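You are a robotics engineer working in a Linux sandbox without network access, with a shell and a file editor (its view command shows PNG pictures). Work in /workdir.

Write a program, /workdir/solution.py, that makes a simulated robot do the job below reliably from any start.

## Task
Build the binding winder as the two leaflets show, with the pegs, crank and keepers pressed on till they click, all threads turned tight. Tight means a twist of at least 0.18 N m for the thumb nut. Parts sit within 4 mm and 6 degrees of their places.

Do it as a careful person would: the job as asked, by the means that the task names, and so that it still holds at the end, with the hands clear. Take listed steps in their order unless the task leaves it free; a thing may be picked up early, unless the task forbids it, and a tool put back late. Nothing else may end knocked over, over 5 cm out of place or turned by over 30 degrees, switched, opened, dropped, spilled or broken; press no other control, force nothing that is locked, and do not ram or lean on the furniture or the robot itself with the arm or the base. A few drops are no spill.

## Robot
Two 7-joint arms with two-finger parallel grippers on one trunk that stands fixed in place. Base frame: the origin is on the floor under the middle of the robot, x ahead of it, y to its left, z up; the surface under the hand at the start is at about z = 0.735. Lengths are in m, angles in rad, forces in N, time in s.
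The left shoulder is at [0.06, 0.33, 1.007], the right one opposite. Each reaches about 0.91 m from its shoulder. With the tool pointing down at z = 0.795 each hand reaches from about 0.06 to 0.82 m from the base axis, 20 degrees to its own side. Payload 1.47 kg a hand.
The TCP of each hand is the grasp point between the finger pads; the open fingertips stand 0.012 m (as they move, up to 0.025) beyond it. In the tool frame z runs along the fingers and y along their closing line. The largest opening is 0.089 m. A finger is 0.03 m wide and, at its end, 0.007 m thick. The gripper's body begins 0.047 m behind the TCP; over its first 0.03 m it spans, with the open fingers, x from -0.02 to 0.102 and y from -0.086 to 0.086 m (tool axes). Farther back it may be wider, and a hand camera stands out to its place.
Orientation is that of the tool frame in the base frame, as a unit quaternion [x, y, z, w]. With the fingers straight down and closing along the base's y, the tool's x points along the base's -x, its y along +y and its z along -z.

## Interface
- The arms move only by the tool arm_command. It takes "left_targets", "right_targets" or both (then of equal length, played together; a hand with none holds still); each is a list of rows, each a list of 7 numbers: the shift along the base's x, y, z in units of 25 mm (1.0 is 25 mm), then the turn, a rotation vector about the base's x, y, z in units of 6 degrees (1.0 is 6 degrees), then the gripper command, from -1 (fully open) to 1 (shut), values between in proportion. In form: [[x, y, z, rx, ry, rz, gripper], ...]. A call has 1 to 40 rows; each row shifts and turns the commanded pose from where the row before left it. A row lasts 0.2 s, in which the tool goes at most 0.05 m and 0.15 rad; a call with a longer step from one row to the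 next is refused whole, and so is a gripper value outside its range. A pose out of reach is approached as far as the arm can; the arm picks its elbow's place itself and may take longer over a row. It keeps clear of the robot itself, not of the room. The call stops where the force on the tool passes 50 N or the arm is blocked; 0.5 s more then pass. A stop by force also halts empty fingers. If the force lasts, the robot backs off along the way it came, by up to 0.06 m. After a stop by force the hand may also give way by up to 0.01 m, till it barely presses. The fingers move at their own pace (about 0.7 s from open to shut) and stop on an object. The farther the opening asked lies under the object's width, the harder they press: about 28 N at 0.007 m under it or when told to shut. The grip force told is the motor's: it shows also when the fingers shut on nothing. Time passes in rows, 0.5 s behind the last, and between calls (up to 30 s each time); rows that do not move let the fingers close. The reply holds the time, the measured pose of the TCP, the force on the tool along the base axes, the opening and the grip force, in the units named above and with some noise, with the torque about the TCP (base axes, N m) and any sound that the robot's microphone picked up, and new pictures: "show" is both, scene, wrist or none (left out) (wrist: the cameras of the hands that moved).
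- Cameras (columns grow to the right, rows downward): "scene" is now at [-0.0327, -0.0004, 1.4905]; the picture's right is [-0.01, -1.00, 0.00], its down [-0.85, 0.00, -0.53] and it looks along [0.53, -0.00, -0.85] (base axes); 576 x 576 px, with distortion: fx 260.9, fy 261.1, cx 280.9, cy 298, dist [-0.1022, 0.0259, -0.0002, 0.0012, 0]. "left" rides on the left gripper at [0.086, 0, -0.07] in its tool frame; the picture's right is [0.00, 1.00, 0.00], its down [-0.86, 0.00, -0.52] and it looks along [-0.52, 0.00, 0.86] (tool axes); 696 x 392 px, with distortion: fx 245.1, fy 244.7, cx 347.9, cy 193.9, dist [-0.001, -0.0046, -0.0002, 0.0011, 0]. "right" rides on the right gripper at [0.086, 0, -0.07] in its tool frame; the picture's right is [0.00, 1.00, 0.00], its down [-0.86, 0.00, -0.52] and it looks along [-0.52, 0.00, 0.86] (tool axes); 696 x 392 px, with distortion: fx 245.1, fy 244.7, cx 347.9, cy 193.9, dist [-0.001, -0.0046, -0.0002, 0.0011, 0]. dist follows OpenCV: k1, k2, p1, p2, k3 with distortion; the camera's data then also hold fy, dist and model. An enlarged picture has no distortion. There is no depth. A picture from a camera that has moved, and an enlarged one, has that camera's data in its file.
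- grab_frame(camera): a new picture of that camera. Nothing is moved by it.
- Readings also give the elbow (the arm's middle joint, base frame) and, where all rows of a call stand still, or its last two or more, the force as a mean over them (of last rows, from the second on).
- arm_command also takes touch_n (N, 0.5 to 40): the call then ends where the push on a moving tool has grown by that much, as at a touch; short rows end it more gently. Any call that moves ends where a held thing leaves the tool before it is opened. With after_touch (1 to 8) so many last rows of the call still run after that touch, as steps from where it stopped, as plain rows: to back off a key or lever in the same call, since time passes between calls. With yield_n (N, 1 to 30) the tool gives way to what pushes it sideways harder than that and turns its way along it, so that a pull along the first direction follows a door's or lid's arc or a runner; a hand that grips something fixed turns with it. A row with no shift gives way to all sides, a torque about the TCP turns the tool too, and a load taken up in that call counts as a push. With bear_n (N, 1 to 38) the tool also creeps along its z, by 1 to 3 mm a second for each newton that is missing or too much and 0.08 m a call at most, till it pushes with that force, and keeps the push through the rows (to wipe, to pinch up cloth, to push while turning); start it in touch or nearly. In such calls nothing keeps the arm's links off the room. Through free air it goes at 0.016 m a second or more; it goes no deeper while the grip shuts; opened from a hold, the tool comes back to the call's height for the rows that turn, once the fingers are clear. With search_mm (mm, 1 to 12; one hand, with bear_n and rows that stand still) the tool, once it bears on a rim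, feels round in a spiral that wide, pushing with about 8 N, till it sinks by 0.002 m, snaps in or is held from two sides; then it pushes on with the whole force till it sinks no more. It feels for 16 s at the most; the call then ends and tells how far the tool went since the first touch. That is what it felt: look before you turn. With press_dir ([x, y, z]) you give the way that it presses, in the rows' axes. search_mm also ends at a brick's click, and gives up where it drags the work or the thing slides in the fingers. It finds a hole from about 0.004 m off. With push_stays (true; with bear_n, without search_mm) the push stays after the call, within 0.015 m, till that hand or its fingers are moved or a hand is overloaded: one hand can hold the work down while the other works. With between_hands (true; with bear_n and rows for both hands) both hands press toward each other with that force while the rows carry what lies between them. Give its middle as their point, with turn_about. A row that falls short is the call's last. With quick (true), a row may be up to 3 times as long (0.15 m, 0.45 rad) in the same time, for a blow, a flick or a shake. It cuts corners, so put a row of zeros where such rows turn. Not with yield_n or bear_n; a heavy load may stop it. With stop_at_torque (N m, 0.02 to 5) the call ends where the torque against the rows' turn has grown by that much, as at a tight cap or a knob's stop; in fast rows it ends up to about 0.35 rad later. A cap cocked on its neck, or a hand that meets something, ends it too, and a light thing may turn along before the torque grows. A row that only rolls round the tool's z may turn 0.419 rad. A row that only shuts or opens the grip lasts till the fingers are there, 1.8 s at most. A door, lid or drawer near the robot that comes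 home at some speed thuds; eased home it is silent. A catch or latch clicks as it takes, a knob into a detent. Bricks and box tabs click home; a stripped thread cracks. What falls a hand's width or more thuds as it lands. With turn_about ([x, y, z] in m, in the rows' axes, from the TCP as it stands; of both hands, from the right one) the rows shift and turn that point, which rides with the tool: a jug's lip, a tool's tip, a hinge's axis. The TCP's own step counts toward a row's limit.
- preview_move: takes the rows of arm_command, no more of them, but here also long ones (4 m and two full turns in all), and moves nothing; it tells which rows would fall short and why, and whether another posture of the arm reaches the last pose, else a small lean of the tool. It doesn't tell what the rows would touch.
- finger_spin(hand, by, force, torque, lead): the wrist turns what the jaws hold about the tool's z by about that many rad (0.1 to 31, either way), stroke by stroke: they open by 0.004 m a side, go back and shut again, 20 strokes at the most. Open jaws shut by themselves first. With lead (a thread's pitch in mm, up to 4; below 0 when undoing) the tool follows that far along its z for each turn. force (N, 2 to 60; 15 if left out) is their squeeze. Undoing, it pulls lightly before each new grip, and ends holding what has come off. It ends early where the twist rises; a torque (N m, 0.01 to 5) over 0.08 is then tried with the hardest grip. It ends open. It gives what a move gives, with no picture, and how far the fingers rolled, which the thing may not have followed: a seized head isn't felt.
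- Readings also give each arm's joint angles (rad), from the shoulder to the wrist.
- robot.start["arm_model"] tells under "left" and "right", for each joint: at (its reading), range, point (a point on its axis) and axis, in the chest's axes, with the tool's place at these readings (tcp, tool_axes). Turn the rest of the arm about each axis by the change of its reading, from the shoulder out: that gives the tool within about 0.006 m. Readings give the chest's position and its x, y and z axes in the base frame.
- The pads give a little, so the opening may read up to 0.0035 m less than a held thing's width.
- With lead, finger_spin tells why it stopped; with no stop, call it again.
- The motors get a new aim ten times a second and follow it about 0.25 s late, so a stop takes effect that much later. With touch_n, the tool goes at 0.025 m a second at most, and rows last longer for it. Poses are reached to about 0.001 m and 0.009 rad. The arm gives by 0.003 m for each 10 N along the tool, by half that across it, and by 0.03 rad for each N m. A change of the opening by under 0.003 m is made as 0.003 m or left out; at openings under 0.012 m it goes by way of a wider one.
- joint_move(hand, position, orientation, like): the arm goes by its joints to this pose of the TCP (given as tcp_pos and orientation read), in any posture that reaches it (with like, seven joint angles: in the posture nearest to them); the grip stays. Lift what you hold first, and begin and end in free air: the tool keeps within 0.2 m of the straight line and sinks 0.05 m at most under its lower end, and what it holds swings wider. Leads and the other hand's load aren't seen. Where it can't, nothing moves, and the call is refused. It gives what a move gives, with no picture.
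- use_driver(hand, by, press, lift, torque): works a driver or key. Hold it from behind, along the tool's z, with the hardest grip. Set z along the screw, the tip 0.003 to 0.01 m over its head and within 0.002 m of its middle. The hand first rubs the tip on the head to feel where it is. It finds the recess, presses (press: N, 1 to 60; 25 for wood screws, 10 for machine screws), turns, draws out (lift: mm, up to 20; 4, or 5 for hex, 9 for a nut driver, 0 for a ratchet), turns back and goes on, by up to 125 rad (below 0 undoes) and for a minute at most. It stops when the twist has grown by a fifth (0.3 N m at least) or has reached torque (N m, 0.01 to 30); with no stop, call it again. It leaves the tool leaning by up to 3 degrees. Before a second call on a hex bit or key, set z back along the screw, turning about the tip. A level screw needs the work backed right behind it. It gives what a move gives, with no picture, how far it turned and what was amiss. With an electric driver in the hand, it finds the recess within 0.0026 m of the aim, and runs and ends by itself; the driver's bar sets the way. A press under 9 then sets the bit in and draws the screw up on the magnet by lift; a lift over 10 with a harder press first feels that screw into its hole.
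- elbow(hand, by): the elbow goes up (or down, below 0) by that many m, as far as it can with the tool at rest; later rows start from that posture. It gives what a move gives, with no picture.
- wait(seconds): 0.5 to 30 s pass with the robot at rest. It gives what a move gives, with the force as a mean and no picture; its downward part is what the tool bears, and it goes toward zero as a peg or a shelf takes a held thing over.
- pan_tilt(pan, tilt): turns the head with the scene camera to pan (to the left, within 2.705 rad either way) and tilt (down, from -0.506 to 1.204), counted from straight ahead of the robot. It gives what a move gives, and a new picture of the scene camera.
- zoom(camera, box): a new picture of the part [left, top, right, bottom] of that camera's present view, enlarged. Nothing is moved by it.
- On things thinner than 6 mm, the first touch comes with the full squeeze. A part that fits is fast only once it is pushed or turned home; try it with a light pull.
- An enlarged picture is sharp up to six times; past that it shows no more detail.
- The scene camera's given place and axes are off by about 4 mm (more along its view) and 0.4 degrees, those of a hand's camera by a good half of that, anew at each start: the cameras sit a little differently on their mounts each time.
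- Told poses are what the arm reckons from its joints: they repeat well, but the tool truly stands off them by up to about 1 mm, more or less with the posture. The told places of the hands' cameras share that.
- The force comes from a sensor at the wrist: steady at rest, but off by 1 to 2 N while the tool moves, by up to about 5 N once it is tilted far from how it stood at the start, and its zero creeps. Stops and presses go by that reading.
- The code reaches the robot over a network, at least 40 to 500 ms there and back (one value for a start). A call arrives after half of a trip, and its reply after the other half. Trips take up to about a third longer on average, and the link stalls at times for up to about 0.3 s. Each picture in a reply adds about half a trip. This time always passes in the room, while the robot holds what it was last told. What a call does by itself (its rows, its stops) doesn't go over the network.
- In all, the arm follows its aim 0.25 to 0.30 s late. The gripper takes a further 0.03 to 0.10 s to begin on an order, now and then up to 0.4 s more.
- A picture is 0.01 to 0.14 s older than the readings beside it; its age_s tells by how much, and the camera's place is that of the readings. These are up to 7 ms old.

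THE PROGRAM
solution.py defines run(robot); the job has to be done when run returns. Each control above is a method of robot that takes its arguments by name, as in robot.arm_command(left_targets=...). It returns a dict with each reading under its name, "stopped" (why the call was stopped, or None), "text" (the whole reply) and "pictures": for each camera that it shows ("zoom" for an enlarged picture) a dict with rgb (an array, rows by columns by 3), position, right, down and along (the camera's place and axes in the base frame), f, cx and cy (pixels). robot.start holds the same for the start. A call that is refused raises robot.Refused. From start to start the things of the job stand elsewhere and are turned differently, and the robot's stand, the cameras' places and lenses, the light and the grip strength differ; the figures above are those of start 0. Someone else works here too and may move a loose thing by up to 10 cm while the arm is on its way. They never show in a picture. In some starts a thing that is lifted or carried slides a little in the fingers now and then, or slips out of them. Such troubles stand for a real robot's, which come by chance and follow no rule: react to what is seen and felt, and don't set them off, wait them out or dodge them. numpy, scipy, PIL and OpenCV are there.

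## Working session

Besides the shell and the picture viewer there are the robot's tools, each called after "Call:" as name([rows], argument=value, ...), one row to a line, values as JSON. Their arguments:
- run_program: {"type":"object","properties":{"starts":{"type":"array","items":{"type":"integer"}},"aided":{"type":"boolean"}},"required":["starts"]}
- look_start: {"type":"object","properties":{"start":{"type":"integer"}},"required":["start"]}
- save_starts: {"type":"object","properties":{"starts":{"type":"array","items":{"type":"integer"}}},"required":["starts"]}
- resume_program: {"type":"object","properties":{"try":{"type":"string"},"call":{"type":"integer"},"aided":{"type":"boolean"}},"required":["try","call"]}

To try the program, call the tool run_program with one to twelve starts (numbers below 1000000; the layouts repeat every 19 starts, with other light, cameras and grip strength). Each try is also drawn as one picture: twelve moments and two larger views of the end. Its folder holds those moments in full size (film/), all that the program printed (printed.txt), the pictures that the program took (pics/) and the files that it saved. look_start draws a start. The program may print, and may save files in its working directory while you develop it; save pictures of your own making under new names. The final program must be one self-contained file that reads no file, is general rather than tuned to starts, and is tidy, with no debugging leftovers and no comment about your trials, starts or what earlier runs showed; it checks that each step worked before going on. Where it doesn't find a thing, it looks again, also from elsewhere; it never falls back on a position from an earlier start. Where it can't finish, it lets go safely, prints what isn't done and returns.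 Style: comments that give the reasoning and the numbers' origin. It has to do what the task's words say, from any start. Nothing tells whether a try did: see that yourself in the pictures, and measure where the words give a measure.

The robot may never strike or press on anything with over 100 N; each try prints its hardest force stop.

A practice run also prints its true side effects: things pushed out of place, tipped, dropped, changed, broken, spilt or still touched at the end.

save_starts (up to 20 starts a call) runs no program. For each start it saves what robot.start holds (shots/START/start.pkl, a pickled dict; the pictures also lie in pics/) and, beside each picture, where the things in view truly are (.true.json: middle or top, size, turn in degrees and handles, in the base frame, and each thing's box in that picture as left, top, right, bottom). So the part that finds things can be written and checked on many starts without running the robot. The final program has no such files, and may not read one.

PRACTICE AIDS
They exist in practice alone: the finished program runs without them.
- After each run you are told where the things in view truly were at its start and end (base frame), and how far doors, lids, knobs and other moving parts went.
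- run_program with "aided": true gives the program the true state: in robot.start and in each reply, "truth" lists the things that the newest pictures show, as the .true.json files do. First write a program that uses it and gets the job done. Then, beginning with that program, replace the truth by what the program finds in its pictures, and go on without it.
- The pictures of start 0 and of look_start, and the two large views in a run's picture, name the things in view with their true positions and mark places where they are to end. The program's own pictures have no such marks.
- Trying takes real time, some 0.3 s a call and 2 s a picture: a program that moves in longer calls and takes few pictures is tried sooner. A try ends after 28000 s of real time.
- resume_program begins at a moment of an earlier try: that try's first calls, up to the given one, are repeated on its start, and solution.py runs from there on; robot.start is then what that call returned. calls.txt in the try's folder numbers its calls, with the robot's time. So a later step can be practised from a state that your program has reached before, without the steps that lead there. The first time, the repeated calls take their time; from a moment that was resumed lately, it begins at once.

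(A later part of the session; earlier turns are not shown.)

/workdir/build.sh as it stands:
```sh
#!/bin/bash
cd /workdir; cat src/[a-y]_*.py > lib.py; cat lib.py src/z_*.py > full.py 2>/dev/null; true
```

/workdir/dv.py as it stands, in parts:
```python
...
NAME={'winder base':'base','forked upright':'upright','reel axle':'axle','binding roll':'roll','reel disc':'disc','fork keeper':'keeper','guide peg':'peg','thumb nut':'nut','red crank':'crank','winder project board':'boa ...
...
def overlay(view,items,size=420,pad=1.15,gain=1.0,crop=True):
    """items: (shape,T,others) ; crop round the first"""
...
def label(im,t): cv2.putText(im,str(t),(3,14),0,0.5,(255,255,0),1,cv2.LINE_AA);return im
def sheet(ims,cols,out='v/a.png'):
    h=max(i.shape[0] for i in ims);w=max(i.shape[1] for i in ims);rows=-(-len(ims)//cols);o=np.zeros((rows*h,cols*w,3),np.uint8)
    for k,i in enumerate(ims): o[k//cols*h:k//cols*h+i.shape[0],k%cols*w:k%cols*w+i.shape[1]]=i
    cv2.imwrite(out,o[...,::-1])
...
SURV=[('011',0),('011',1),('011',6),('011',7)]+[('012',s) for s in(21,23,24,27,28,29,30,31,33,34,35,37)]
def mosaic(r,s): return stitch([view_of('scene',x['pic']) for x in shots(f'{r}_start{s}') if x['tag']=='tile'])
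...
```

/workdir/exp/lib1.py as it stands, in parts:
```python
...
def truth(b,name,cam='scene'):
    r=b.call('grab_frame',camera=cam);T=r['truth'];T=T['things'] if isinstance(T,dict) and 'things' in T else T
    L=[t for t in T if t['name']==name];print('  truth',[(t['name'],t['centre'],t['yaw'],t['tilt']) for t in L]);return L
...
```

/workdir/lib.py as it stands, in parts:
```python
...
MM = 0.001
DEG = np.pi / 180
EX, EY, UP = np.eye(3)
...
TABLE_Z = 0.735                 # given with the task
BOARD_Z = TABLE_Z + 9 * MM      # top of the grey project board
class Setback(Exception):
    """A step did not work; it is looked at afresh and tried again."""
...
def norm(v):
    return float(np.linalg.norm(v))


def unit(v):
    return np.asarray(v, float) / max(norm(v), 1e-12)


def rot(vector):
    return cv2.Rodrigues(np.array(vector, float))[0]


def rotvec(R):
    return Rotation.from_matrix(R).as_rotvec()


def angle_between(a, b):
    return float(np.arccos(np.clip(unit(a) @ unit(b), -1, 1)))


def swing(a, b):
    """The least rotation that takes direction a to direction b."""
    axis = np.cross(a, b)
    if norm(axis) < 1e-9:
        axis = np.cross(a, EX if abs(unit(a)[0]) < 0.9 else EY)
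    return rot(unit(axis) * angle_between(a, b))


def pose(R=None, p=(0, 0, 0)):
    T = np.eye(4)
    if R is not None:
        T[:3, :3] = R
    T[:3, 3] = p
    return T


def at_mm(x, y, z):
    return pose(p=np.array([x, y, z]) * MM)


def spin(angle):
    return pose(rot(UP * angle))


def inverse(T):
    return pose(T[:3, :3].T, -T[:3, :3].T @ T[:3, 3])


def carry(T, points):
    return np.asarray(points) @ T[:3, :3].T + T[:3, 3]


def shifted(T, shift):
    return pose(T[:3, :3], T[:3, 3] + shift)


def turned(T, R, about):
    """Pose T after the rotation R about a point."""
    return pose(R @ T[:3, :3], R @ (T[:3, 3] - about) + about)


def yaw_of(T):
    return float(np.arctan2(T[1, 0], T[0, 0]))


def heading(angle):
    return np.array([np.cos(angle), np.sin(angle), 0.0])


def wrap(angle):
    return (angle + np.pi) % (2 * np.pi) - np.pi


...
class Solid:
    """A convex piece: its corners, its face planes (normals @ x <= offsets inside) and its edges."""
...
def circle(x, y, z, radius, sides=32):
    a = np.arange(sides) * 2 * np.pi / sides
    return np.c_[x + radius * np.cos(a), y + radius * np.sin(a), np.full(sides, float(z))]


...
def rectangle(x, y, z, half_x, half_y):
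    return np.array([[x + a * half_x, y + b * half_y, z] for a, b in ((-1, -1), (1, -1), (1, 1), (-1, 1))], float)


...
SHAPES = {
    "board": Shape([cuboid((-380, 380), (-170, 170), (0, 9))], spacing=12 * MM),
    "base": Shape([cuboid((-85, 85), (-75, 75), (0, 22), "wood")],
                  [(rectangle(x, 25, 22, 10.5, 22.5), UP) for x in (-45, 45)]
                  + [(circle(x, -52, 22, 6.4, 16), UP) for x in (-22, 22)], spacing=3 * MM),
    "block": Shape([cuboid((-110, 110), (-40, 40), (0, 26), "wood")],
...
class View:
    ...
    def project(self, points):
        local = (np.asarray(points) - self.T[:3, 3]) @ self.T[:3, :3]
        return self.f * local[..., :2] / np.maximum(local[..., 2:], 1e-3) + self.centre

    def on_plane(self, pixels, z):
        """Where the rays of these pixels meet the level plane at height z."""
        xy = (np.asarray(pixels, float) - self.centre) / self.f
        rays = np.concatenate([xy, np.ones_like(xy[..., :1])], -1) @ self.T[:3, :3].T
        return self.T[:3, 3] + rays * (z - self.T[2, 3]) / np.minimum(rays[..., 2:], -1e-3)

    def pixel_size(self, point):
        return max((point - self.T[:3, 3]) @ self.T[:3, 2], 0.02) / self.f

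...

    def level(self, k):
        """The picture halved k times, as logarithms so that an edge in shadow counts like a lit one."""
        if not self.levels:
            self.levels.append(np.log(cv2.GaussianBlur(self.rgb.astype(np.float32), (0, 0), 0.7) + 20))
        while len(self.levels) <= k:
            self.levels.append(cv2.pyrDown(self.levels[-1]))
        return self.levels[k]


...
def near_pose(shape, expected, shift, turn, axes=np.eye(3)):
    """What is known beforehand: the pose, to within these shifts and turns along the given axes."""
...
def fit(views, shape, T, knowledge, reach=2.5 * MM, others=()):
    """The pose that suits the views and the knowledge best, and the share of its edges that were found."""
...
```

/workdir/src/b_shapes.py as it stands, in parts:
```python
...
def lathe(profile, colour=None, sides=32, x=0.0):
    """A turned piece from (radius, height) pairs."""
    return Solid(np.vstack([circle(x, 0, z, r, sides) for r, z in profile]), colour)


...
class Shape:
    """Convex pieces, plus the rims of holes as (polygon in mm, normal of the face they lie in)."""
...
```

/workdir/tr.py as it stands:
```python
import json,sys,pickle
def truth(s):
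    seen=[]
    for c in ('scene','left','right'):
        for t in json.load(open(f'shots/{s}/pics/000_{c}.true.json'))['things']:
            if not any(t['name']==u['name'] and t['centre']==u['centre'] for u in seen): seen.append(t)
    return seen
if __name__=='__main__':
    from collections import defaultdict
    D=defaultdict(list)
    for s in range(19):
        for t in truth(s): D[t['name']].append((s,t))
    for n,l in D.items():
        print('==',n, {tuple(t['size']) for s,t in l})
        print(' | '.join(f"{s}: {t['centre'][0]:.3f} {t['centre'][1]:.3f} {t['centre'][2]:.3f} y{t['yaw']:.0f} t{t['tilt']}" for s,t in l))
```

View /workdir/v/a.png

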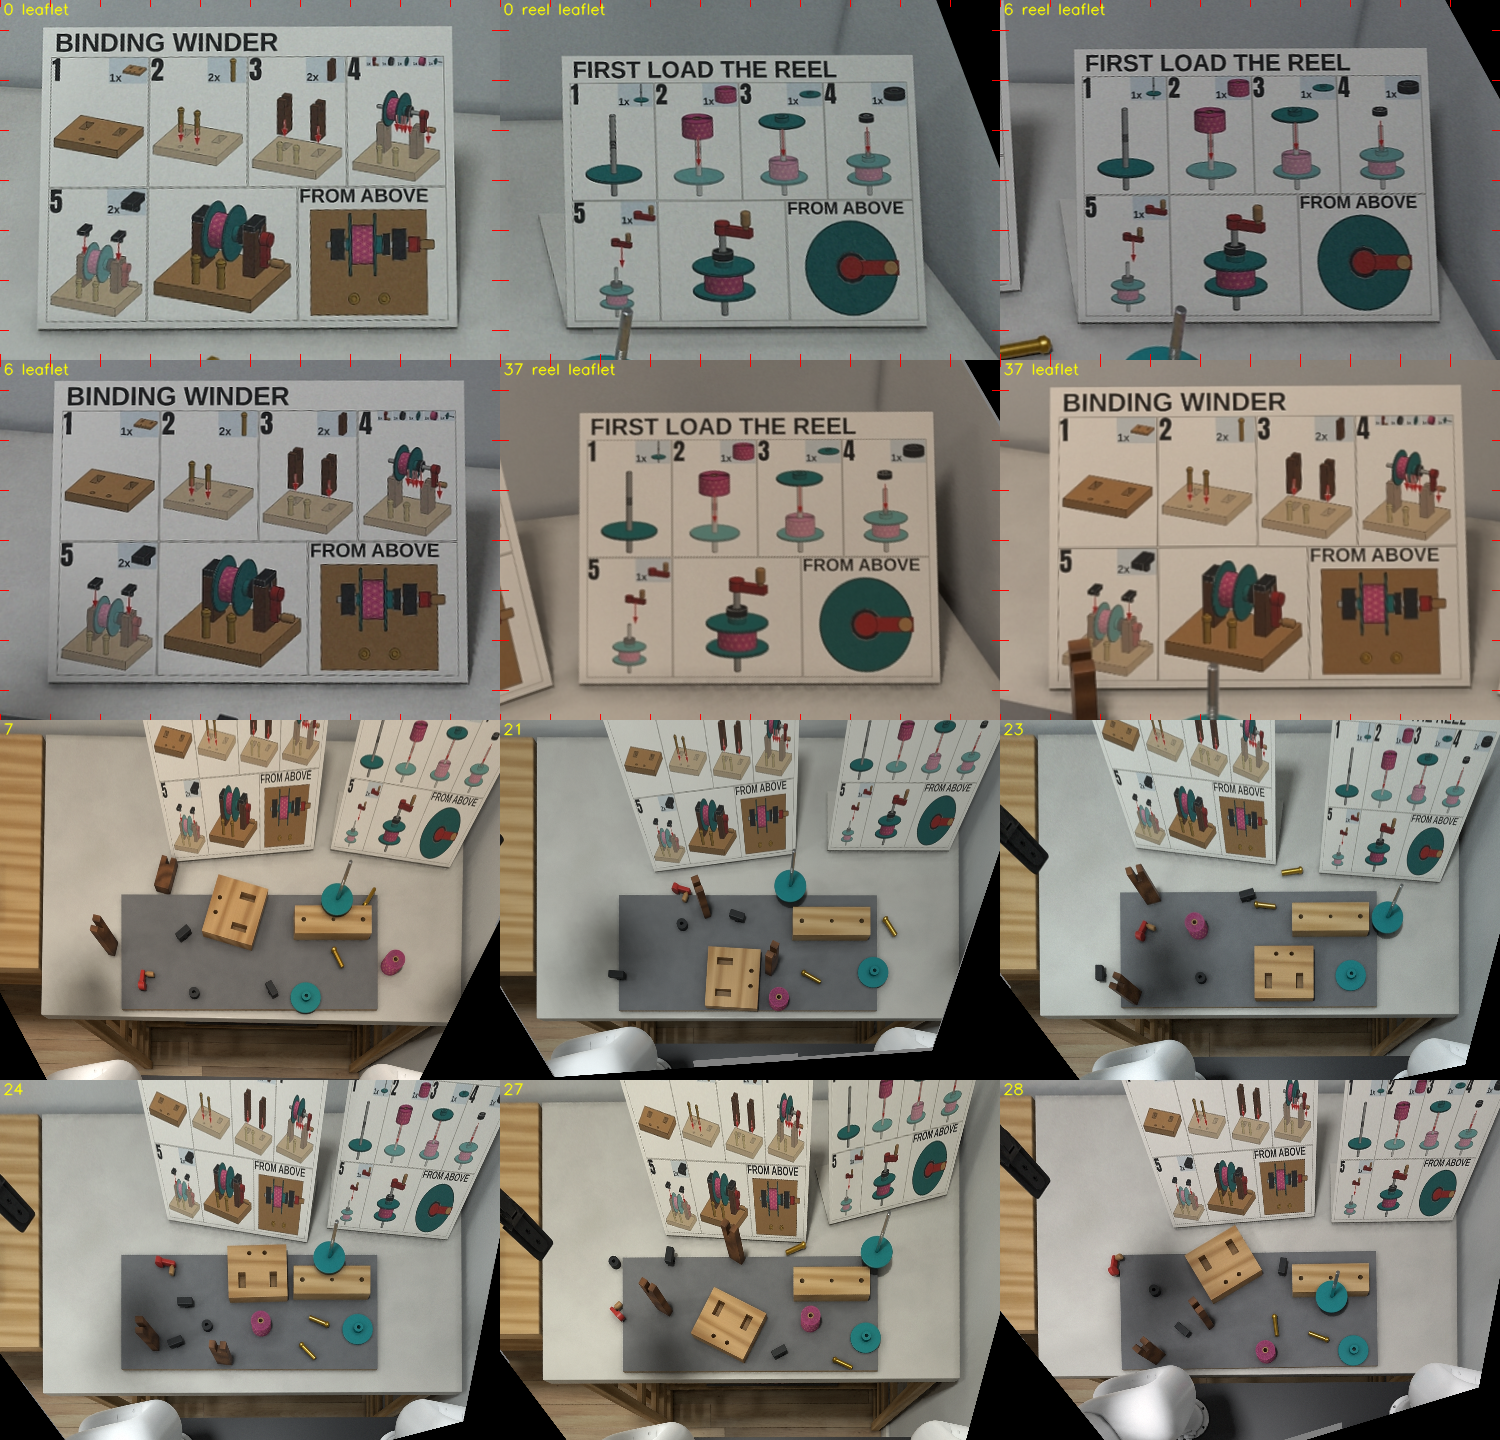

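```bash
cd /workdir; python3 - <<'EOF'
s=open('src/c_view.py').read()
s=s.replace('''    def level(self, k):''','''    def flatten(self, image, origin, across, down, size):
        """A plane as seen face on: its pixel (0, 0) lies at origin, and across and down are one pixel's steps."""
        lens = np.array([[self.f, 0, self.centre[0]], [0, self.f, self.centre[1]], [0, 0, 1]])
        warp = lens @ self.T[:3, :3].T @ np.c_[across, down, origin - self.T[:3, 3]]
        return cv2.warpPerspective(image, warp, size, flags=cv2.INTER_LINEAR | cv2.WARP_INVERSE_MAP,
                                   borderMode=cv2.BORDER_REPLICATE)

    def outline(self, corners):
        """The polygon that a convex piece covers, in sixteenths of a pixel."""
        local = (corners - self.T[:3, 3]) @ self.T[:3, :3]
        near = 0.01
        ahead, behind = local[local[:, 2] >= near], local[local[:, 2] < near]
        if not len(ahead):
            return np.full((1, 1, 2), -1600, np.int32)
        cuts = [ahead + (b - ahead) * (near - ahead[:, 2:]) / (b[2] - ahead[:, 2:]) for b in behind]
        local = np.vstack([ahead, *cuts])
        return cv2.convexHull(np.round((self.f * local[:, :2] / local[:, 2:] + self.centre) * 16).astype(np.int32))

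    def cover(self, pieces):
        """Mask of the pixels that convex pieces cover, each given by its corners."""
        mask = np.zeros(self.rgb.shape[:2], np.uint8)
        for corners in pieces:
            cv2.fillConvexPoly(mask, self.outline(corners), 1, shift=4)
        return mask > 0

    def level(self, k):''')
open('src/c_view.py','w').write(s)
EOF
cat > src/e_find.py <<'EOF'


# ---------------------------------------------------------------------------------------------
# Finding the board and the leaflets
# ---------------------------------------------------------------------------------------------

LEAFLET_LEAN = 30 * DEG
# Width, height and the heavily inked patches (left, right, bottom, top; mm from the middle of the foot).
LEAFLETS = [(420, 304, [(-196, 30, 281, 299), (-190, -107, 178, 208), (-90, 40, 25, 55), (-60, 28, 55, 120),
                        (62, 180, 13, 118), (52, 180, 126, 140), (28, 78, 195, 232)]),
            (360, 274, [(-175, 92, 249, 267), (-160, -104, 144, 160), (-64, -34, 190, 212), (-53, 12, 28, 76),
                        (66, 146, 20, 100), (42, 158, 112, 124)])]


def find_board(view):
    """The board's pose: it is the dark rectangle with light table all round it."""
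    step, rim = 4 * MM, 3
    pattern = np.pad(np.zeros((85, 190), np.float32), rim, constant_values=1)
    pattern[2 * rim:-2 * rim, 2 * rim:-2 * rim] = np.nan
    pattern = (pattern == 1) / np.sum(pattern == 1) - (pattern == 0) / np.sum(pattern == 0)
    brightness, found = view.level(0).mean(2), []
    for yaw in np.arange(-120, -59, 1.5) * DEG:
        across, down = heading(yaw) * step, heading(yaw - np.pi / 2) * step
        origin = np.array([0.48, 0.08, BOARD_Z]) - 180 * across - 110 * down
        flat = view.flatten(brightness, origin, across, down, (360, 220))
        _, merit, _, (u, v) = cv2.minMaxLoc(cv2.matchTemplate(flat, pattern.astype(np.float32), cv2.TM_CCORR))
        middle = origin + (u + rim + 94.5) * across + (v + rim + 42) * down
        found.append((merit, pose(rot(UP * yaw), middle - 9 * MM * UP)))
    merit, T = max(found, key=lambda f: f[0])
    T, share = fit([view], SHAPES["board"], T, near_pose(SHAPES["board"], T, 0.01, (0.01, 0.01, 0.05)), 6 * MM)
    if merit < 0.15 or share < 0.35:
        raise Setback("the project board is not in view")
    return pose(rot(UP * yaw_of(T)), [T[0, 3], T[1, 3], TABLE_Z])


def find_leaflet(view, board, width, height, patches):
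    """A leaflet as a solid wedge with its pose, found by where it carries ink; None if it is not seen."""
    step = 5
    pattern = np.zeros((height // step, width // step), np.float32)
    for left, right, bottom, top in patches:
        pattern[(height - top) // step:(height - bottom) // step,
                (left + width // 2) // step:(right + width // 2) // step] = 1
    ink = cv2.GaussianBlur(-view.level(0).min(2), (0, 0), 3)

    def match(yaw, depth):
        across, back = heading(yaw), heading(yaw + np.pi / 2)
        down = -UP * np.cos(LEAFLET_LEAN) - back * np.sin(LEAFLET_LEAN)
        foot = board[:3, 3] + back * depth - across * 0.6
        flat = view.flatten(ink, foot - down * height * MM, across * step * MM, down * step * MM, (280, len(pattern)))
        _, merit, _, (u, _) = cv2.minMaxLoc(cv2.matchTemplate(flat, pattern, cv2.TM_CCOEFF_NORMED))
        return merit, yaw, depth, foot + across * (u * step + width / 2) * MM

    best = max((match(yaw_of(board) + a * DEG, d) for a in range(-28, 29, 4) for d in np.arange(0.05, 0.5, 0.012)),
               key=lambda m: m[0])
    for turn, shift in ((2 * DEG, 6 * MM), (1 * DEG, 3 * MM)):
        best = max((match(best[1] + a * turn, best[2] + d * shift) for a in range(-2, 3) for d in range(-4, 5)),
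                   key=lambda m: m[0])
    if best[0] < 0.5:
        return None
    profile = [(0, 0), (height * np.sin(LEAFLET_LEAN), height * np.cos(LEAFLET_LEAN)), (195, 0)]
    return Solid([(x, y, z) for x in (-width / 2, width / 2) for y, z in profile]), pose(rot(UP * best[1]), best[3])
EOF
bash build.sh; cat > t6.py <<'EOF'
from dv import *
import lib
out={};P={}
for r,s in SURV:
    v=mosaic(r,s);TT=truth(s%19);t0=time.time();B=find_board(v);t1=time.time()
    t=[t for t in TT if 'board' in t['name']][0];o=[(B[:2,3]-t['centre'][:2])*1000,round(yaw_of(B)/DEG-t['yaw'],1)]
    L=[find_leaflet(v,B,*l) for l in LEAFLETS]
    for n,l,d in zip(('leaflet','reel leaflet'),L,(0.193,0.178)):
        for t in TT:
            if t['name']==n: o+=[n,(carry(l[1],[0,d/2,0])[:2]-t['centre'][:2])*1000,round(yaw_of(l[1])/DEG-t['yaw'],1)]
    print(s,*o,[l is None for l in L],round(t1-t0,1),round(time.time()-t1,1));out[s]=B,L
    lg=np.log(cv2.GaussianBlur(v.rgb.astype(np.float32),(0,0),1)+8);m=v.cover([carry(B,SHAPES['board'].corners)]);w=np.median(lg[m],0)
    for t in TT:
        n=NAME[t['name']]
        if 'leaf' in n: continue
        c=np.array(t['centre'])-[0,0,0.03*(n=='axle')];rad={'peg':4,'crank':10,'keeper':7,'nut':10,'upright':8,'roll':20,'axle':30,'disc':35,'base':60,'block':30,'board':150}[n]
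        k=v.cover([circle(0,0,0,rad*MM)+c]);x=lg[k]-w;x=x[np.random.permutation(len(x))[:120]]
        P.setdefault(n,[]).append(np.c_[x[:,0]-x[:,1],x[:,2]-x[:,1],x[:,1]])
    x=lg[v.cover([carry(B,rectangle(-0.52,0.1,0,0.07,0.25))])]-w;x=x[np.random.permutation(len(x))[:120]];P.setdefault('table',[]).append(np.c_[x[:,0]-x[:,1],x[:,2]-x[:,1],x[:,1]])
pickle.dump(out,open('furn.pkl','wb'))
col=dict(base=(255,200,120),block=(255,200,120),upright=(150,70,20),axle=(0,200,200),disc=(0,200,200),roll=(255,80,200),keeper=(80,80,255),nut=(80,80,255),peg=(255,255,0),crank=(255,0,0),board=(130,130,130),table=(255,255,255))
a=np.zeros((600,1400,3),np.uint8)
for k in np.arange(-2,2.01,.5):
    cv2.line(a,(int(350+k*200),0),(int(350+k*200),600),(50,50,50));cv2.line(a,(0,int(200-k*200)),(1400,int(200-k*200)),(50,50,50));cv2.line(a,(int(1250+k*200),0),(int(1250+k*200),600),(50,50,50))
for n,l in P.items():
    for p in np.vstack(l):
        cv2.circle(a,(int(350+p[0]*200),int(200-p[1]*200)),1,col[n],-1);cv2.circle(a,(int(1250+p[1]*200),int(200-p[2]*200)),1,col[n],-1)
sheet([a],1)
EOF
python3 t6.py
```

```text
0 [0.86 2.88] 0.0 leaflet [-6.19 -2.71] 1.0 reel leaflet [-3.68  1.95] 0.0 [False, False] 0.2 1.8
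1 [-1.89 -0.86] 0.2 [False, False] 0.2 1.6
6 [ 3.51 -6.09] -0.2 leaflet [  2.52 -10.76] 0.8 reel leaflet [  5.65 -13.89] -0.2 [False, False] 0.2 1.6
7 [-0.51  2.14] 0.1 [False, False] 0.2 1.6
21 [-5.29  6.38] 0.1 leaflet [-3.    2.63] 1.1 [False, False] 0.2 1.8
23 [7.46 4.2 ] 0.2 reel leaflet [ 9.75 -0.8 ] 0.2 [False, False] 0.2 1.6
24 [0.16 2.14] 0.0 leaflet [-5.41  1.38] 0.0 [False, False] 0.2 1.7
27 [-3.79  0.46] 0.1 leaflet [-13.99  -0.66] 1.1 [False, False] 0.2 1.6
28 [6.14 3.22] 1.0 leaflet [2.16 4.16] 1.0 [False, False] 0.2 1.6
29 [-2.37  2.56] 0.1 leaflet [-11.72  -1.58] 0.1 [False, False] 0.2 1.8
30 [9.84 4.25] -0.1 [False, False] 0.1 1.6
31 [2.53 4.61] 0.3 leaflet [-6.51  2.7 ] 0.3 [False, False] 0.2 1.6
33 [13.26 -2.48] 0.2 [False, False] 0.2 1.7
34 [-6.21  6.89] 0.2 reel leaflet [-13.74   3.94] -0.8 [False, False] 0.2 1.6
35 [-1.35  5.48] 0.3 [False, False] 0.2 1.7
37 [ 2.19 -7.25] -0.5 leaflet [ -2.75 -12.03] 0.5 reel leaflet [  0.59 -13.69] -0.5 [False, False] 0.2 1.6
```

View /workdir/v/a.png

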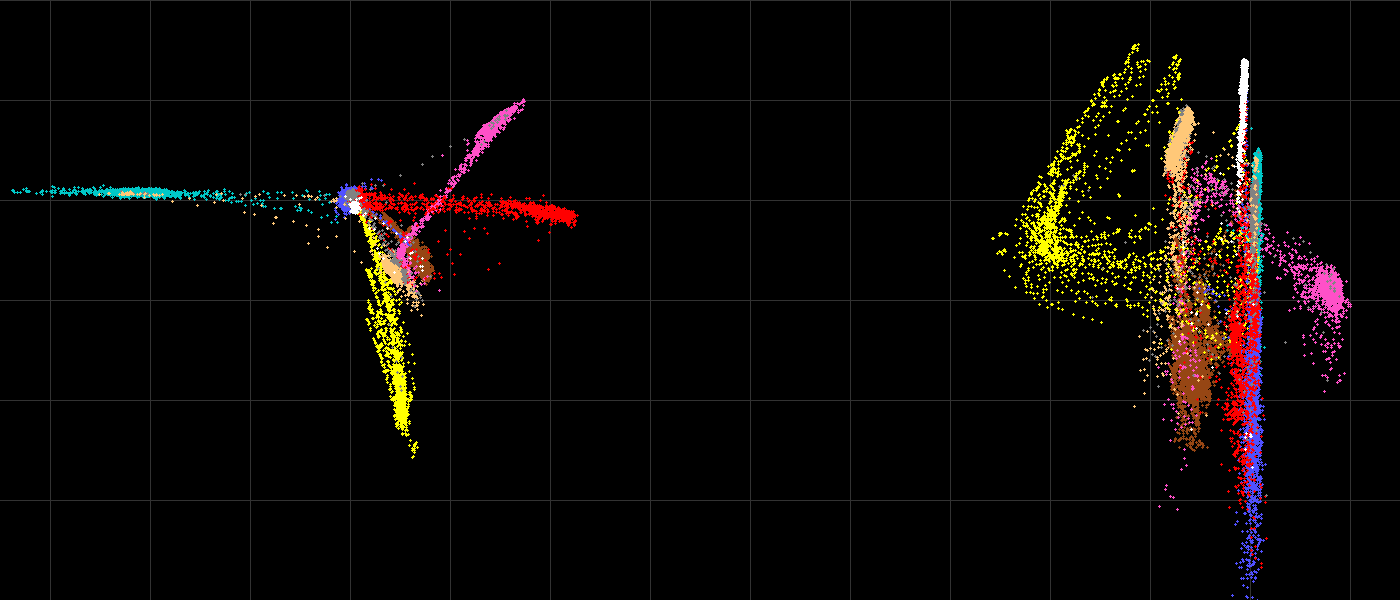

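```bash
cd /workdir; cat >> src/b_shapes.py <<'EOF'


def joined(*pieces):
    """One shape from (shape, pose) pairs."""
    moved = [shape.moved(T) for shape, T in pieces]
    return Shape(sum((m[0] for m in moved), []), sum((m[1] for m in moved), []), spacing=2 * MM)


# Heights of the reel's parts on the axle, in mm.  The nut meets the thread 9 mm above its seat.
SEATS = {"roll": 37, "disc": 69, "nut": 82, "crank": 120}
THREAD_START = 91
ROUND_NUT = Shape([lathe([(15.2, 0), (15.2, 12)], "black")])    # on the reel its turn is not known
REEL = [(SHAPES["axle"], np.eye(4))]
for layer in SEATS:
    REEL.append((ROUND_NUT if layer == "nut" else SHAPES[layer], at_mm(0, 0, SEATS[layer])))
    SHAPES["axle+" + layer] = joined(*REEL)
SHAPES["reel"] = SHAPES.pop("axle+crank")

# Turns that leave a part looking the same; parts in ROUND may also be turned about z at will.
HALF_TURN = spin(np.pi)
TWINS = {"upright": [HALF_TURN], "keeper": [HALF_TURN], "block": [HALF_TURN],
         "roll": [pose(rot(EX * np.pi), (0, 0, 32 * MM))], "nut": [pose(rot(EX * np.pi), (0, 0, 12 * MM))]}
ROUND = ("axle", "roll", "disc", "nut", "peg", "axle+roll", "axle+disc", "axle+nut")


def resting_side(shape, middle_mm, up):
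    """Which way is up for a part that lies on the face of its hull that is under its middle."""
    planes = ConvexHull(shape.corners).equations
    rate = -planes[:, :3] @ unit(up)
    depth = -(planes[:, :3] @ np.array(middle_mm) * MM + planes[:, 3]) / np.maximum(rate, 1e-9)
    return -planes[depth.argmin(), :3]


# The ways each part can lie, as the direction in the part that then points up; the usual one first.
RESTS = {kind: [resting_side(SHAPES[kind], middle, up) for up in ups] for kind, middle, ups in (
    ("base", (0, 0, 11), [UP]), ("block", (0, 0, 13), [UP]),
    ("axle", (0, 0, 50), [UP, EX, EX + UP]), ("roll", (0, 0, 16), [UP, EX]), ("disc", (0, 0, 3), [UP, -UP]),
    ("nut", (0, 0, 6), [UP, heading(15 * DEG)]), ("peg", (0, 0, 33), [EX, UP]),
    ("crank", (15, 0, 11), [EY, -EY, UP, -UP]), ("upright", (0, 0, 44), [UP, EX, EY]),
    ("keeper", (0, 0, 13), [UP, -UP, EX, EY + UP, EY]),
    ("reel", (0, 0, 55), [heading(a * 45 * DEG) for a in (4, 3, 5, 2, 6, 1, 7)]))}
EOF
cat > src/f_world.py <<'EOF'


# ---------------------------------------------------------------------------------------------
# What is where
# ---------------------------------------------------------------------------------------------

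class Thing:
    """A part.  Its pose is kept relative to the part that carries it, if there is one."""

    def __init__(self, kind, T):
        self.kind, self.carrier, self.offset = kind, None, T

    @property
    def shape(self):
        return SHAPES[self.kind]

    @property
    def T(self):
        return self.offset if self.carrier is None else self.carrier.T @ self.offset

    @T.setter
    def T(self, T):
        self.offset = T if self.carrier is None else inverse(self.carrier.T) @ T

    @property
    def middle(self):
        return carry(self.T, self.shape.centre)

    def put(self, T, carrier=None):
        self.carrier = carrier
        self.T = T


class World:
    def __init__(self, board, leaflets):
        self.board, self.leaflets, self.things = board, leaflets, []

    def all(self, kind):
        return [thing for thing in self.things if thing.kind == kind]

    def pieces(self, *left_out):
        """Every piece that may hide something, with its pose."""
        return [(s, thing.T) for thing in self.things if thing not in left_out for s in thing.shape.solids]

    def table(self):
        """Corners of the table top as far back as the leaflets: 1.25 m wide, the board near its front."""
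        return carry(self.board, rectangle(0, 0.14, 0, 0.615, 0.33))

    def floor(self, points, kind=None):
        """Height of what lies under the points: table, board, or the top of the base or block."""
        height = np.full(len(points), TABLE_Z)
        flats = [] if kind in ("base", "block") else self.all("base") + self.all("block")
        for T, shape in [(self.board, SHAPES["board"])] + [(thing.T, thing.shape) for thing in flats]:
            size = shape.corners.max(0)
            over = (np.abs(carry(inverse(T), points)[:, :2]) < size[:2]).all(1)
            if shape is not SHAPES["board"]:
                # What merely touches the side of the base or block does not lie on it.
                over &= points[:, 2] > T[2, 3] + size[2] - 5 * MM
            height[over] = np.maximum(height[over], T[2, 3] + size[2])
        return height

    def settled(self, kind, T):
        """The pose lowered or raised until the part touches what is under it."""
        skin = carry(T, SHAPES[kind].skin)
        return shifted(T, -UP * (skin[:, 2] - self.floor(skin, kind)).min())

    def levelled(self, kind, T):
        """The pose turned into the nearest of the ways in which the part can lie."""
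        up = T[2, :3]
        sides = [S[:3, :3] @ side for side in RESTS[kind] for S in [np.eye(4), *TWINS.get(kind, [])]]
        if kind in ROUND:
            sides = [heading(np.arctan2(up[1], up[0])) * np.hypot(*side[:2]) + UP * side[2] for side in sides]
        side = max(sides, key=lambda s: s @ up)
        return turned(T, swing(T[:3, :3] @ side, UP), carry(T, SHAPES[kind].centre))

    def resting(self, kind, tilt):
        """Knowledge for a fit: the part lies on something, within this tilt of a way in which it can lie."""
        def knowledge(T):
            expected = shifted(self.levelled(kind, T), self.settled(kind, T)[:3, 3] - T[:3, 3])
            return near_pose(SHAPES[kind], expected, (0.02, 0.02, (0.4 + 3 * tilt) * MM), (tilt, tilt, 0.5))(T)
        return knowledge

    def fit_resting(self, views, kind, T, reach, others=()):
        """Fit a loose part.  It may lie aslant on the board's edge, so a slant is allowed where it fits clearly better."""
        shape = SHAPES[kind]
        level, share = fit(views, shape, self.levelled(kind, T), self.resting(kind, 0.005), reach, others)
        best = level, share + 0.05
        starts = [T]
        local = carry(inverse(self.board), carry(level, shape.centre))
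        for across, half in ((EX, 0.38), (EY, 0.17)):
            if abs(abs(local @ across) - half) < shape.radius and shape.radius < 0.05:
                outward = self.board[:3, :3] @ across * np.sign(local @ across)
                starts += [turned(level, rot(np.cross(UP, outward) * a * DEG), carry(level, shape.centre))
                           for a in (15, 33)]
        for start in starts:
            best = max(best, fit(views, shape, start, self.resting(kind, 0.3), reach, others), key=lambda f: f[1])
        return (level, share) if best[0] is level else best


# ---------------------------------------------------------------------------------------------
# Finding the parts by colour and outline
# ---------------------------------------------------------------------------------------------

class Colours:
    """For each colour a map of the view: 1 where it shows, -1 on bare board or table, 0 where nothing can be told."""

    def __init__(self, view, world):
        self.view = view
        self.open = view.cover([world.table()]) & ~view.cover(
            [carry(T, solid.corners) for solid, T in [*world.leaflets, *view.screens]])
        logs = np.log(cv2.GaussianBlur(view.rgb.astype(np.float32), (0, 0), 1) + 8)
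        on_board = view.cover([carry(world.board, SHAPES["board"].corners)])
        # Board and table are grey: they give the white balance.  Parts differ from them by over 0.25 in hue.
        tint = logs[..., ::2] - logs[..., 1:2]
        grey = self.open & (np.abs(tint).max(2) < 0.25)
        if grey.sum() < 200:
            grey = np.ones_like(grey)
        red, blue = np.moveaxis(tint - np.median(tint[grey][::7], 0), 2, 0)
        # The table is 0.6 brighter than the board (in logarithms); soft shadows go with a wide median.
        light = logs[..., 1] + 0.6 * on_board
        light -= np.median(light[grey][::7])
        coarse = np.clip(np.where(grey, light, 0)[::6, ::6] * 60 + 160, 0, 255).astype(np.uint8)
        window = int(np.clip(0.11 / view.pixel_size(view.on_plane(view.centre, BOARD_Z)) / 12, 3, 40)) * 2 + 1
        light -= (cv2.resize(cv2.medianBlur(coarse, window), light.shape[::-1]).astype(np.float32) - 160) / 60
        coloured = np.hypot(red, blue) > 0.22
        hue = np.arctan2(blue, red) / DEG
        masks = {name: coloured & (low < hue) & (hue <= high) for name, low, high in (
            ("pink", 12, 70), ("red", -17, 12), ("brown", -52, -17), ("wood", -68, -40), ("gold", -110, -68))}
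        masks["teal"] = red < -0.25
        masks["brown"] &= light < -0.1
        masks["wood"] &= ~masks["brown"]
        masks["black"] = ~coloured & (light < -0.35)
        anything = coloured | masks["black"]
        self.maps = {name: np.where(mask, 1, np.where(anything, -0.3, -1)).astype(np.float32) * self.open
                     for name, mask in masks.items()}

    def strike_out(self, shape, T):
        """Take a known part's own colours off the maps."""
        for solid in shape.solids:
            if solid.colour:
                covered = cv2.dilate(self.view.cover([carry(T, solid.corners)]).astype(np.uint8), np.ones((5, 5)))
                np.minimum(self.maps[solid.colour], np.where(covered, -0.2, 1), out=self.maps[solid.colour])

    def silhouettes(self, shape, T, scale):
        """Small masks of the shape, one for each colour; their middle is where the shape's middle shows."""
        middle = carry(T, shape.centre)
        half = int(1.35 * shape.radius / self.view.pixel_size(middle) * scale) + 4
        pixel, masks = self.view.project(middle), {}
        for solid in shape.solids:
            if solid.colour:
                points = ((self.view.project(carry(T, solid.corners)) - pixel) * scale + half) * 16
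                mask = masks.setdefault(solid.colour, np.zeros((2 * half + 1,) * 2, np.uint8))
                cv2.fillConvexPoly(mask, cv2.convexHull(points.astype(np.int32)), 1, shift=4)
        return masks, half

    def agreement(self, shape, T, scale=None, around=0):
        """How well the colours suit the shape (1 at best), at its place or shifted by up to so many small pixels."""
        scale = scale or min(1, 24 * self.view.pixel_size(carry(T, shape.centre)) / shape.radius)
        masks, half = self.silhouettes(shape, T, scale)
        corner = self.view.project(carry(T, shape.centre)) * scale - half - around
        total, area = 0, max(1, sum(int(mask.sum()) for mask in masks.values()))
        for colour, mask in masks.items():
            patch = cv2.warpAffine(self.maps[colour], np.c_[np.eye(2) * scale, -corner], (2 * (half + around) + 1,) * 2)
            rim = cv2.dilate(mask, np.ones((7, 7))) - cv2.dilate(mask, np.ones((3, 3)))
            total = total + cv2.matchTemplate(patch, mask.astype(np.float32), cv2.TM_CCORR) \
                - cv2.matchTemplate(np.maximum(patch, 0), rim.astype(np.float32), cv2.TM_CCORR)
        return total / area

    def guesses(self, world, kind):
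        """Rough poses of this kind of part, from every patch of its main colour."""
        view, shape = self.view, SHAPES[kind]
        colour = next(solid.colour for solid in shape.solids if solid.colour)
        patches = cv2.morphologyEx((self.maps[colour] > 0.5).astype(np.uint8), cv2.MORPH_OPEN, np.ones((3, 3)))
        count, _, boxes, _ = cv2.connectedComponentsWithStats(cv2.dilate(patches, np.ones((5, 5))))
        for left, top, width, height, area in sorted(boxes[1:count].tolist(), key=lambda box: -box[4])[:8]:
            pixel = np.array([left + width / 2, top + height / 2])
            size = view.pixel_size(view.on_plane(pixel, BOARD_Z))
            if area * size ** 2 < 0.12 * shape.radius ** 2:
                continue
            scale = min(1, 20 * size / shape.radius)
            around, found = int(max(width, height) * scale / 2) + 6, []
            for side, up in enumerate(RESTS[kind]):
                still = kind in ROUND and abs(up[2]) > 0.99
                for yaw in np.arange(0, 1 if still else 360, 12) * DEG:
                    R = rot(UP * yaw) @ swing(up, UP)
                    rise = (R @ shape.centre)[2] - (shape.corners @ R[2]).min()
                    T = pose(R, view.on_plane(pixel, BOARD_Z + rise) - R @ shape.centre)
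                    merits = self.agreement(shape, T, scale, around)
                    for _ in range(2):
                        _, merit, _, place = cv2.minMaxLoc(merits)
                        found.append((merit, side, R, rise, pixel + (np.array(place) - around) / scale))
                        cv2.circle(merits, place, 10, -1, -1)
            kept = []
            for merit, side, R, rise, where in sorted(found, key=lambda f: -f[0]):
                alike = [k for k in kept if norm(k[0] - where) * size < 0.5 * shape.radius]
                if merit > 0.1 and len(alike) < 5 and sum(k[1] == side for k in alike) < 2 and not any(
                        k[1] == side and norm(rotvec(k[2] @ R.T)) < 30 * DEG for k in alike):
                    kept.append((where, side, R))
                    floor = world.floor(view.on_plane(where, BOARD_Z + rise)[None] + 0.1 * UP, kind)[0]
                    for z in {floor, min(floor, BOARD_Z)}:
                        yield pose(R, view.on_plane(where, z + rise) - R @ shape.centre)


def find_parts(view, world, kinds):
    """Add to the world the parts of these kinds (one for each entry) that the view shows; returns those not found."""
    colours, missing, candidates = Colours(view, world), list(kinds), []
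    for thing in world.things:
        colours.strike_out(thing.shape, thing.T)
    for kind in dict.fromkeys(kinds):
        for guess in colours.guesses(world, kind):
            reach = 3 * MM + 0.05 * SHAPES[kind].radius
            T, share = world.fit_resting([view], kind, guess, reach)
            # A part seldom lies other than in its usual way, or aslant; such a pose has to fit better to be believed.
            odd = abs(T[2, :3] @ EY if kind == "crank" else T[2, 2] - RESTS[kind][0][2])
            candidates.append((kind, T, share - 0.04 * (odd < 0.9 if kind == "crank" else odd > 0.1)))
    while missing:
        rated = [(float(colours.agreement(SHAPES[kind], T)[0, 0]), share, kind, T)
                 for kind, T, share in candidates if kind in missing]
        rated = [r for r in rated if r[0] > 0.15 and r[1] > 0.35]
        if not rated:
            break
        agreement, share, kind, T = max(rated, key=lambda r: 0.5 * r[0] + r[1])
        world.things.append(Thing(kind, T))
        world.things[-1].rating = agreement, share
        missing.remove(kind)
        colours.strike_out(SHAPES[kind], T)
    return missing
EOF
bash build.sh; cat > t7.py <<'EOF'
from dv import *
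F=pickle.load(open('furn.pkl','rb'));ims=[]
sel=[int(a) for a in sys.argv[1:]]
for r,s in SURV:
    if sel and s not in sel: continue
    v=mosaic(r,s);TT=truth(s%19);B,L=F[s];W=World(B,L);t0=time.time()
    t=[t for t in TT if 'board' in t['name']][0];off=np.r_[B[:2,3]-t['centre'][:2],0]
    m=find_parts(v,W,['base','block']);m+=find_parts(v,W,'axle roll disc nut crank peg peg upright upright keeper keeper'.split())
    o=[]
    for t in TT:
        n=NAME[t['name']]
        if 'leaf' in n or n=='board': continue
        c=np.array(t['centre'])+off+[0,0,0.0]
        if not W.all(n): continue
        th=min(W.all(n),key=lambda a:norm(a.middle-c));e=norm(th.middle-c)*1000;tilt=angle_between(th.T[:3,2],UP)/DEG
        dy=abs(wrap((yaw_of(th.T)-t['yaw']*DEG)*(1 if n=='base' else 2)))/DEG/(1 if n=='base' else 2) if n in('base','block','upright','keeper') and t['tilt']<10 else 0
        dt=abs(tilt-t['tilt'])
        if n in('nut','roll'): dt=min(dt,abs(180-tilt-t['tilt']))
        if e>6.5 or dt>7 or dy>4 or th.rating[0]<0.4 or th.rating[1]<0.5: o.append(f"{n} e{e:.0f} tilt{tilt:.0f}/{t['tilt']} dy{dy:.0f} r{th.rating[0]:.2f},{th.rating[1]:.2f};");ims.append(label(overlay(v,[(th.shape,th.T)],240,pad=1.6,gain=1.3),f'{s} {n}'))
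    print(s,m,round(time.time()-t0),*o)
if ims: sheet(ims[:48],8)
EOF
python3 t7.py
```

```text
0 [] 13
1 [] 13 upright e3 tilt98/84 dy0 r0.56,0.66; keeper e5 tilt8/0 dy3 r0.79,0.77; crank e7 tilt86/90 dy0 r0.74,0.85;
6 [] 16 keeper e13 tilt83/0 dy2 r0.78,0.76;
7 [] 14 axle e27 tilt0/0 dy0 r0.78,0.79;
21 [] 15 keeper e3 tilt20/0 dy12 r0.89,0.68;
23 [] 15 upright e56 tilt90/0 dy3 r0.80,0.54; keeper e3 tilt33/0 dy1 r0.72,0.81; peg e10 tilt103/88 dy0 r0.71,0.77;
24 ['axle'] 14 disc e210 tilt178/0 dy0 r0.94,0.84; keeper e3 tilt21/0 dy13 r0.83,0.73; peg e4 tilt95/88 dy0 r0.74,0.64;
27 [] 16 upright e3 tilt0/0 dy2 r0.37,0.76; crank e14 tilt90/90 dy0 r0.49,0.73;
28 [] 14 upright e1 tilt0/0 dy0 r0.33,0.79; keeper e3 tilt18/0 dy3 r0.87,0.66; keeper e5 tilt22/0 dy3 r0.85,0.88;
29 ['axle'] 16 upright e21 tilt112/0 dy64 r0.54,0.60; disc e285 tilt179/0 dy0 r0.96,0.80;
30 ['axle'] 15 upright e9 tilt0/0 dy2 r0.68,0.71; upright e48 tilt90/0 dy6 r0.59,0.54; disc e245 tilt180/0 dy0 r0.96,0.84; keeper e81 tilt3/0 dy34 r0.79,0.77; peg e7 tilt88/87 dy0 r0.73,0.76; nut e8 tilt0/0 dy0 r0.83,0.85; crank e7 tilt90/90 dy0 r0.77,0.80;
31 [] 12 keeper e6 tilt32/21 dy0 r0.82,0.83;
33 [] 15 axle e7 tilt0/0 dy0 r0.88,0.86; peg e13 tilt67/88 dy0 r0.61,0.75;
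34 [] 15 keeper e256 tilt0/0 dy32 r0.82,0.78; nut e451 tilt94/35 dy0 r0.43,0.76;
35 [] 13 peg e7 tilt88/88 dy0 r0.75,0.80; nut e5 tilt42/34 dy0 r0.73,0.67;
37 [] 14 upright e2 tilt0/0 dy11 r0.64,0.57; upright e1 tilt1/0 dy2 r0.28,0.79; axle e422 tilt7/0 dy0 r0.89,0.45; disc e432 tilt180/0 dy0 r0.97,0.80;
```

```bash
cd /workdir
ls src
```

```text
a_head.py
b_shapes.py
c_view.py
d_edges.py
e_find.py
f_world.py
```

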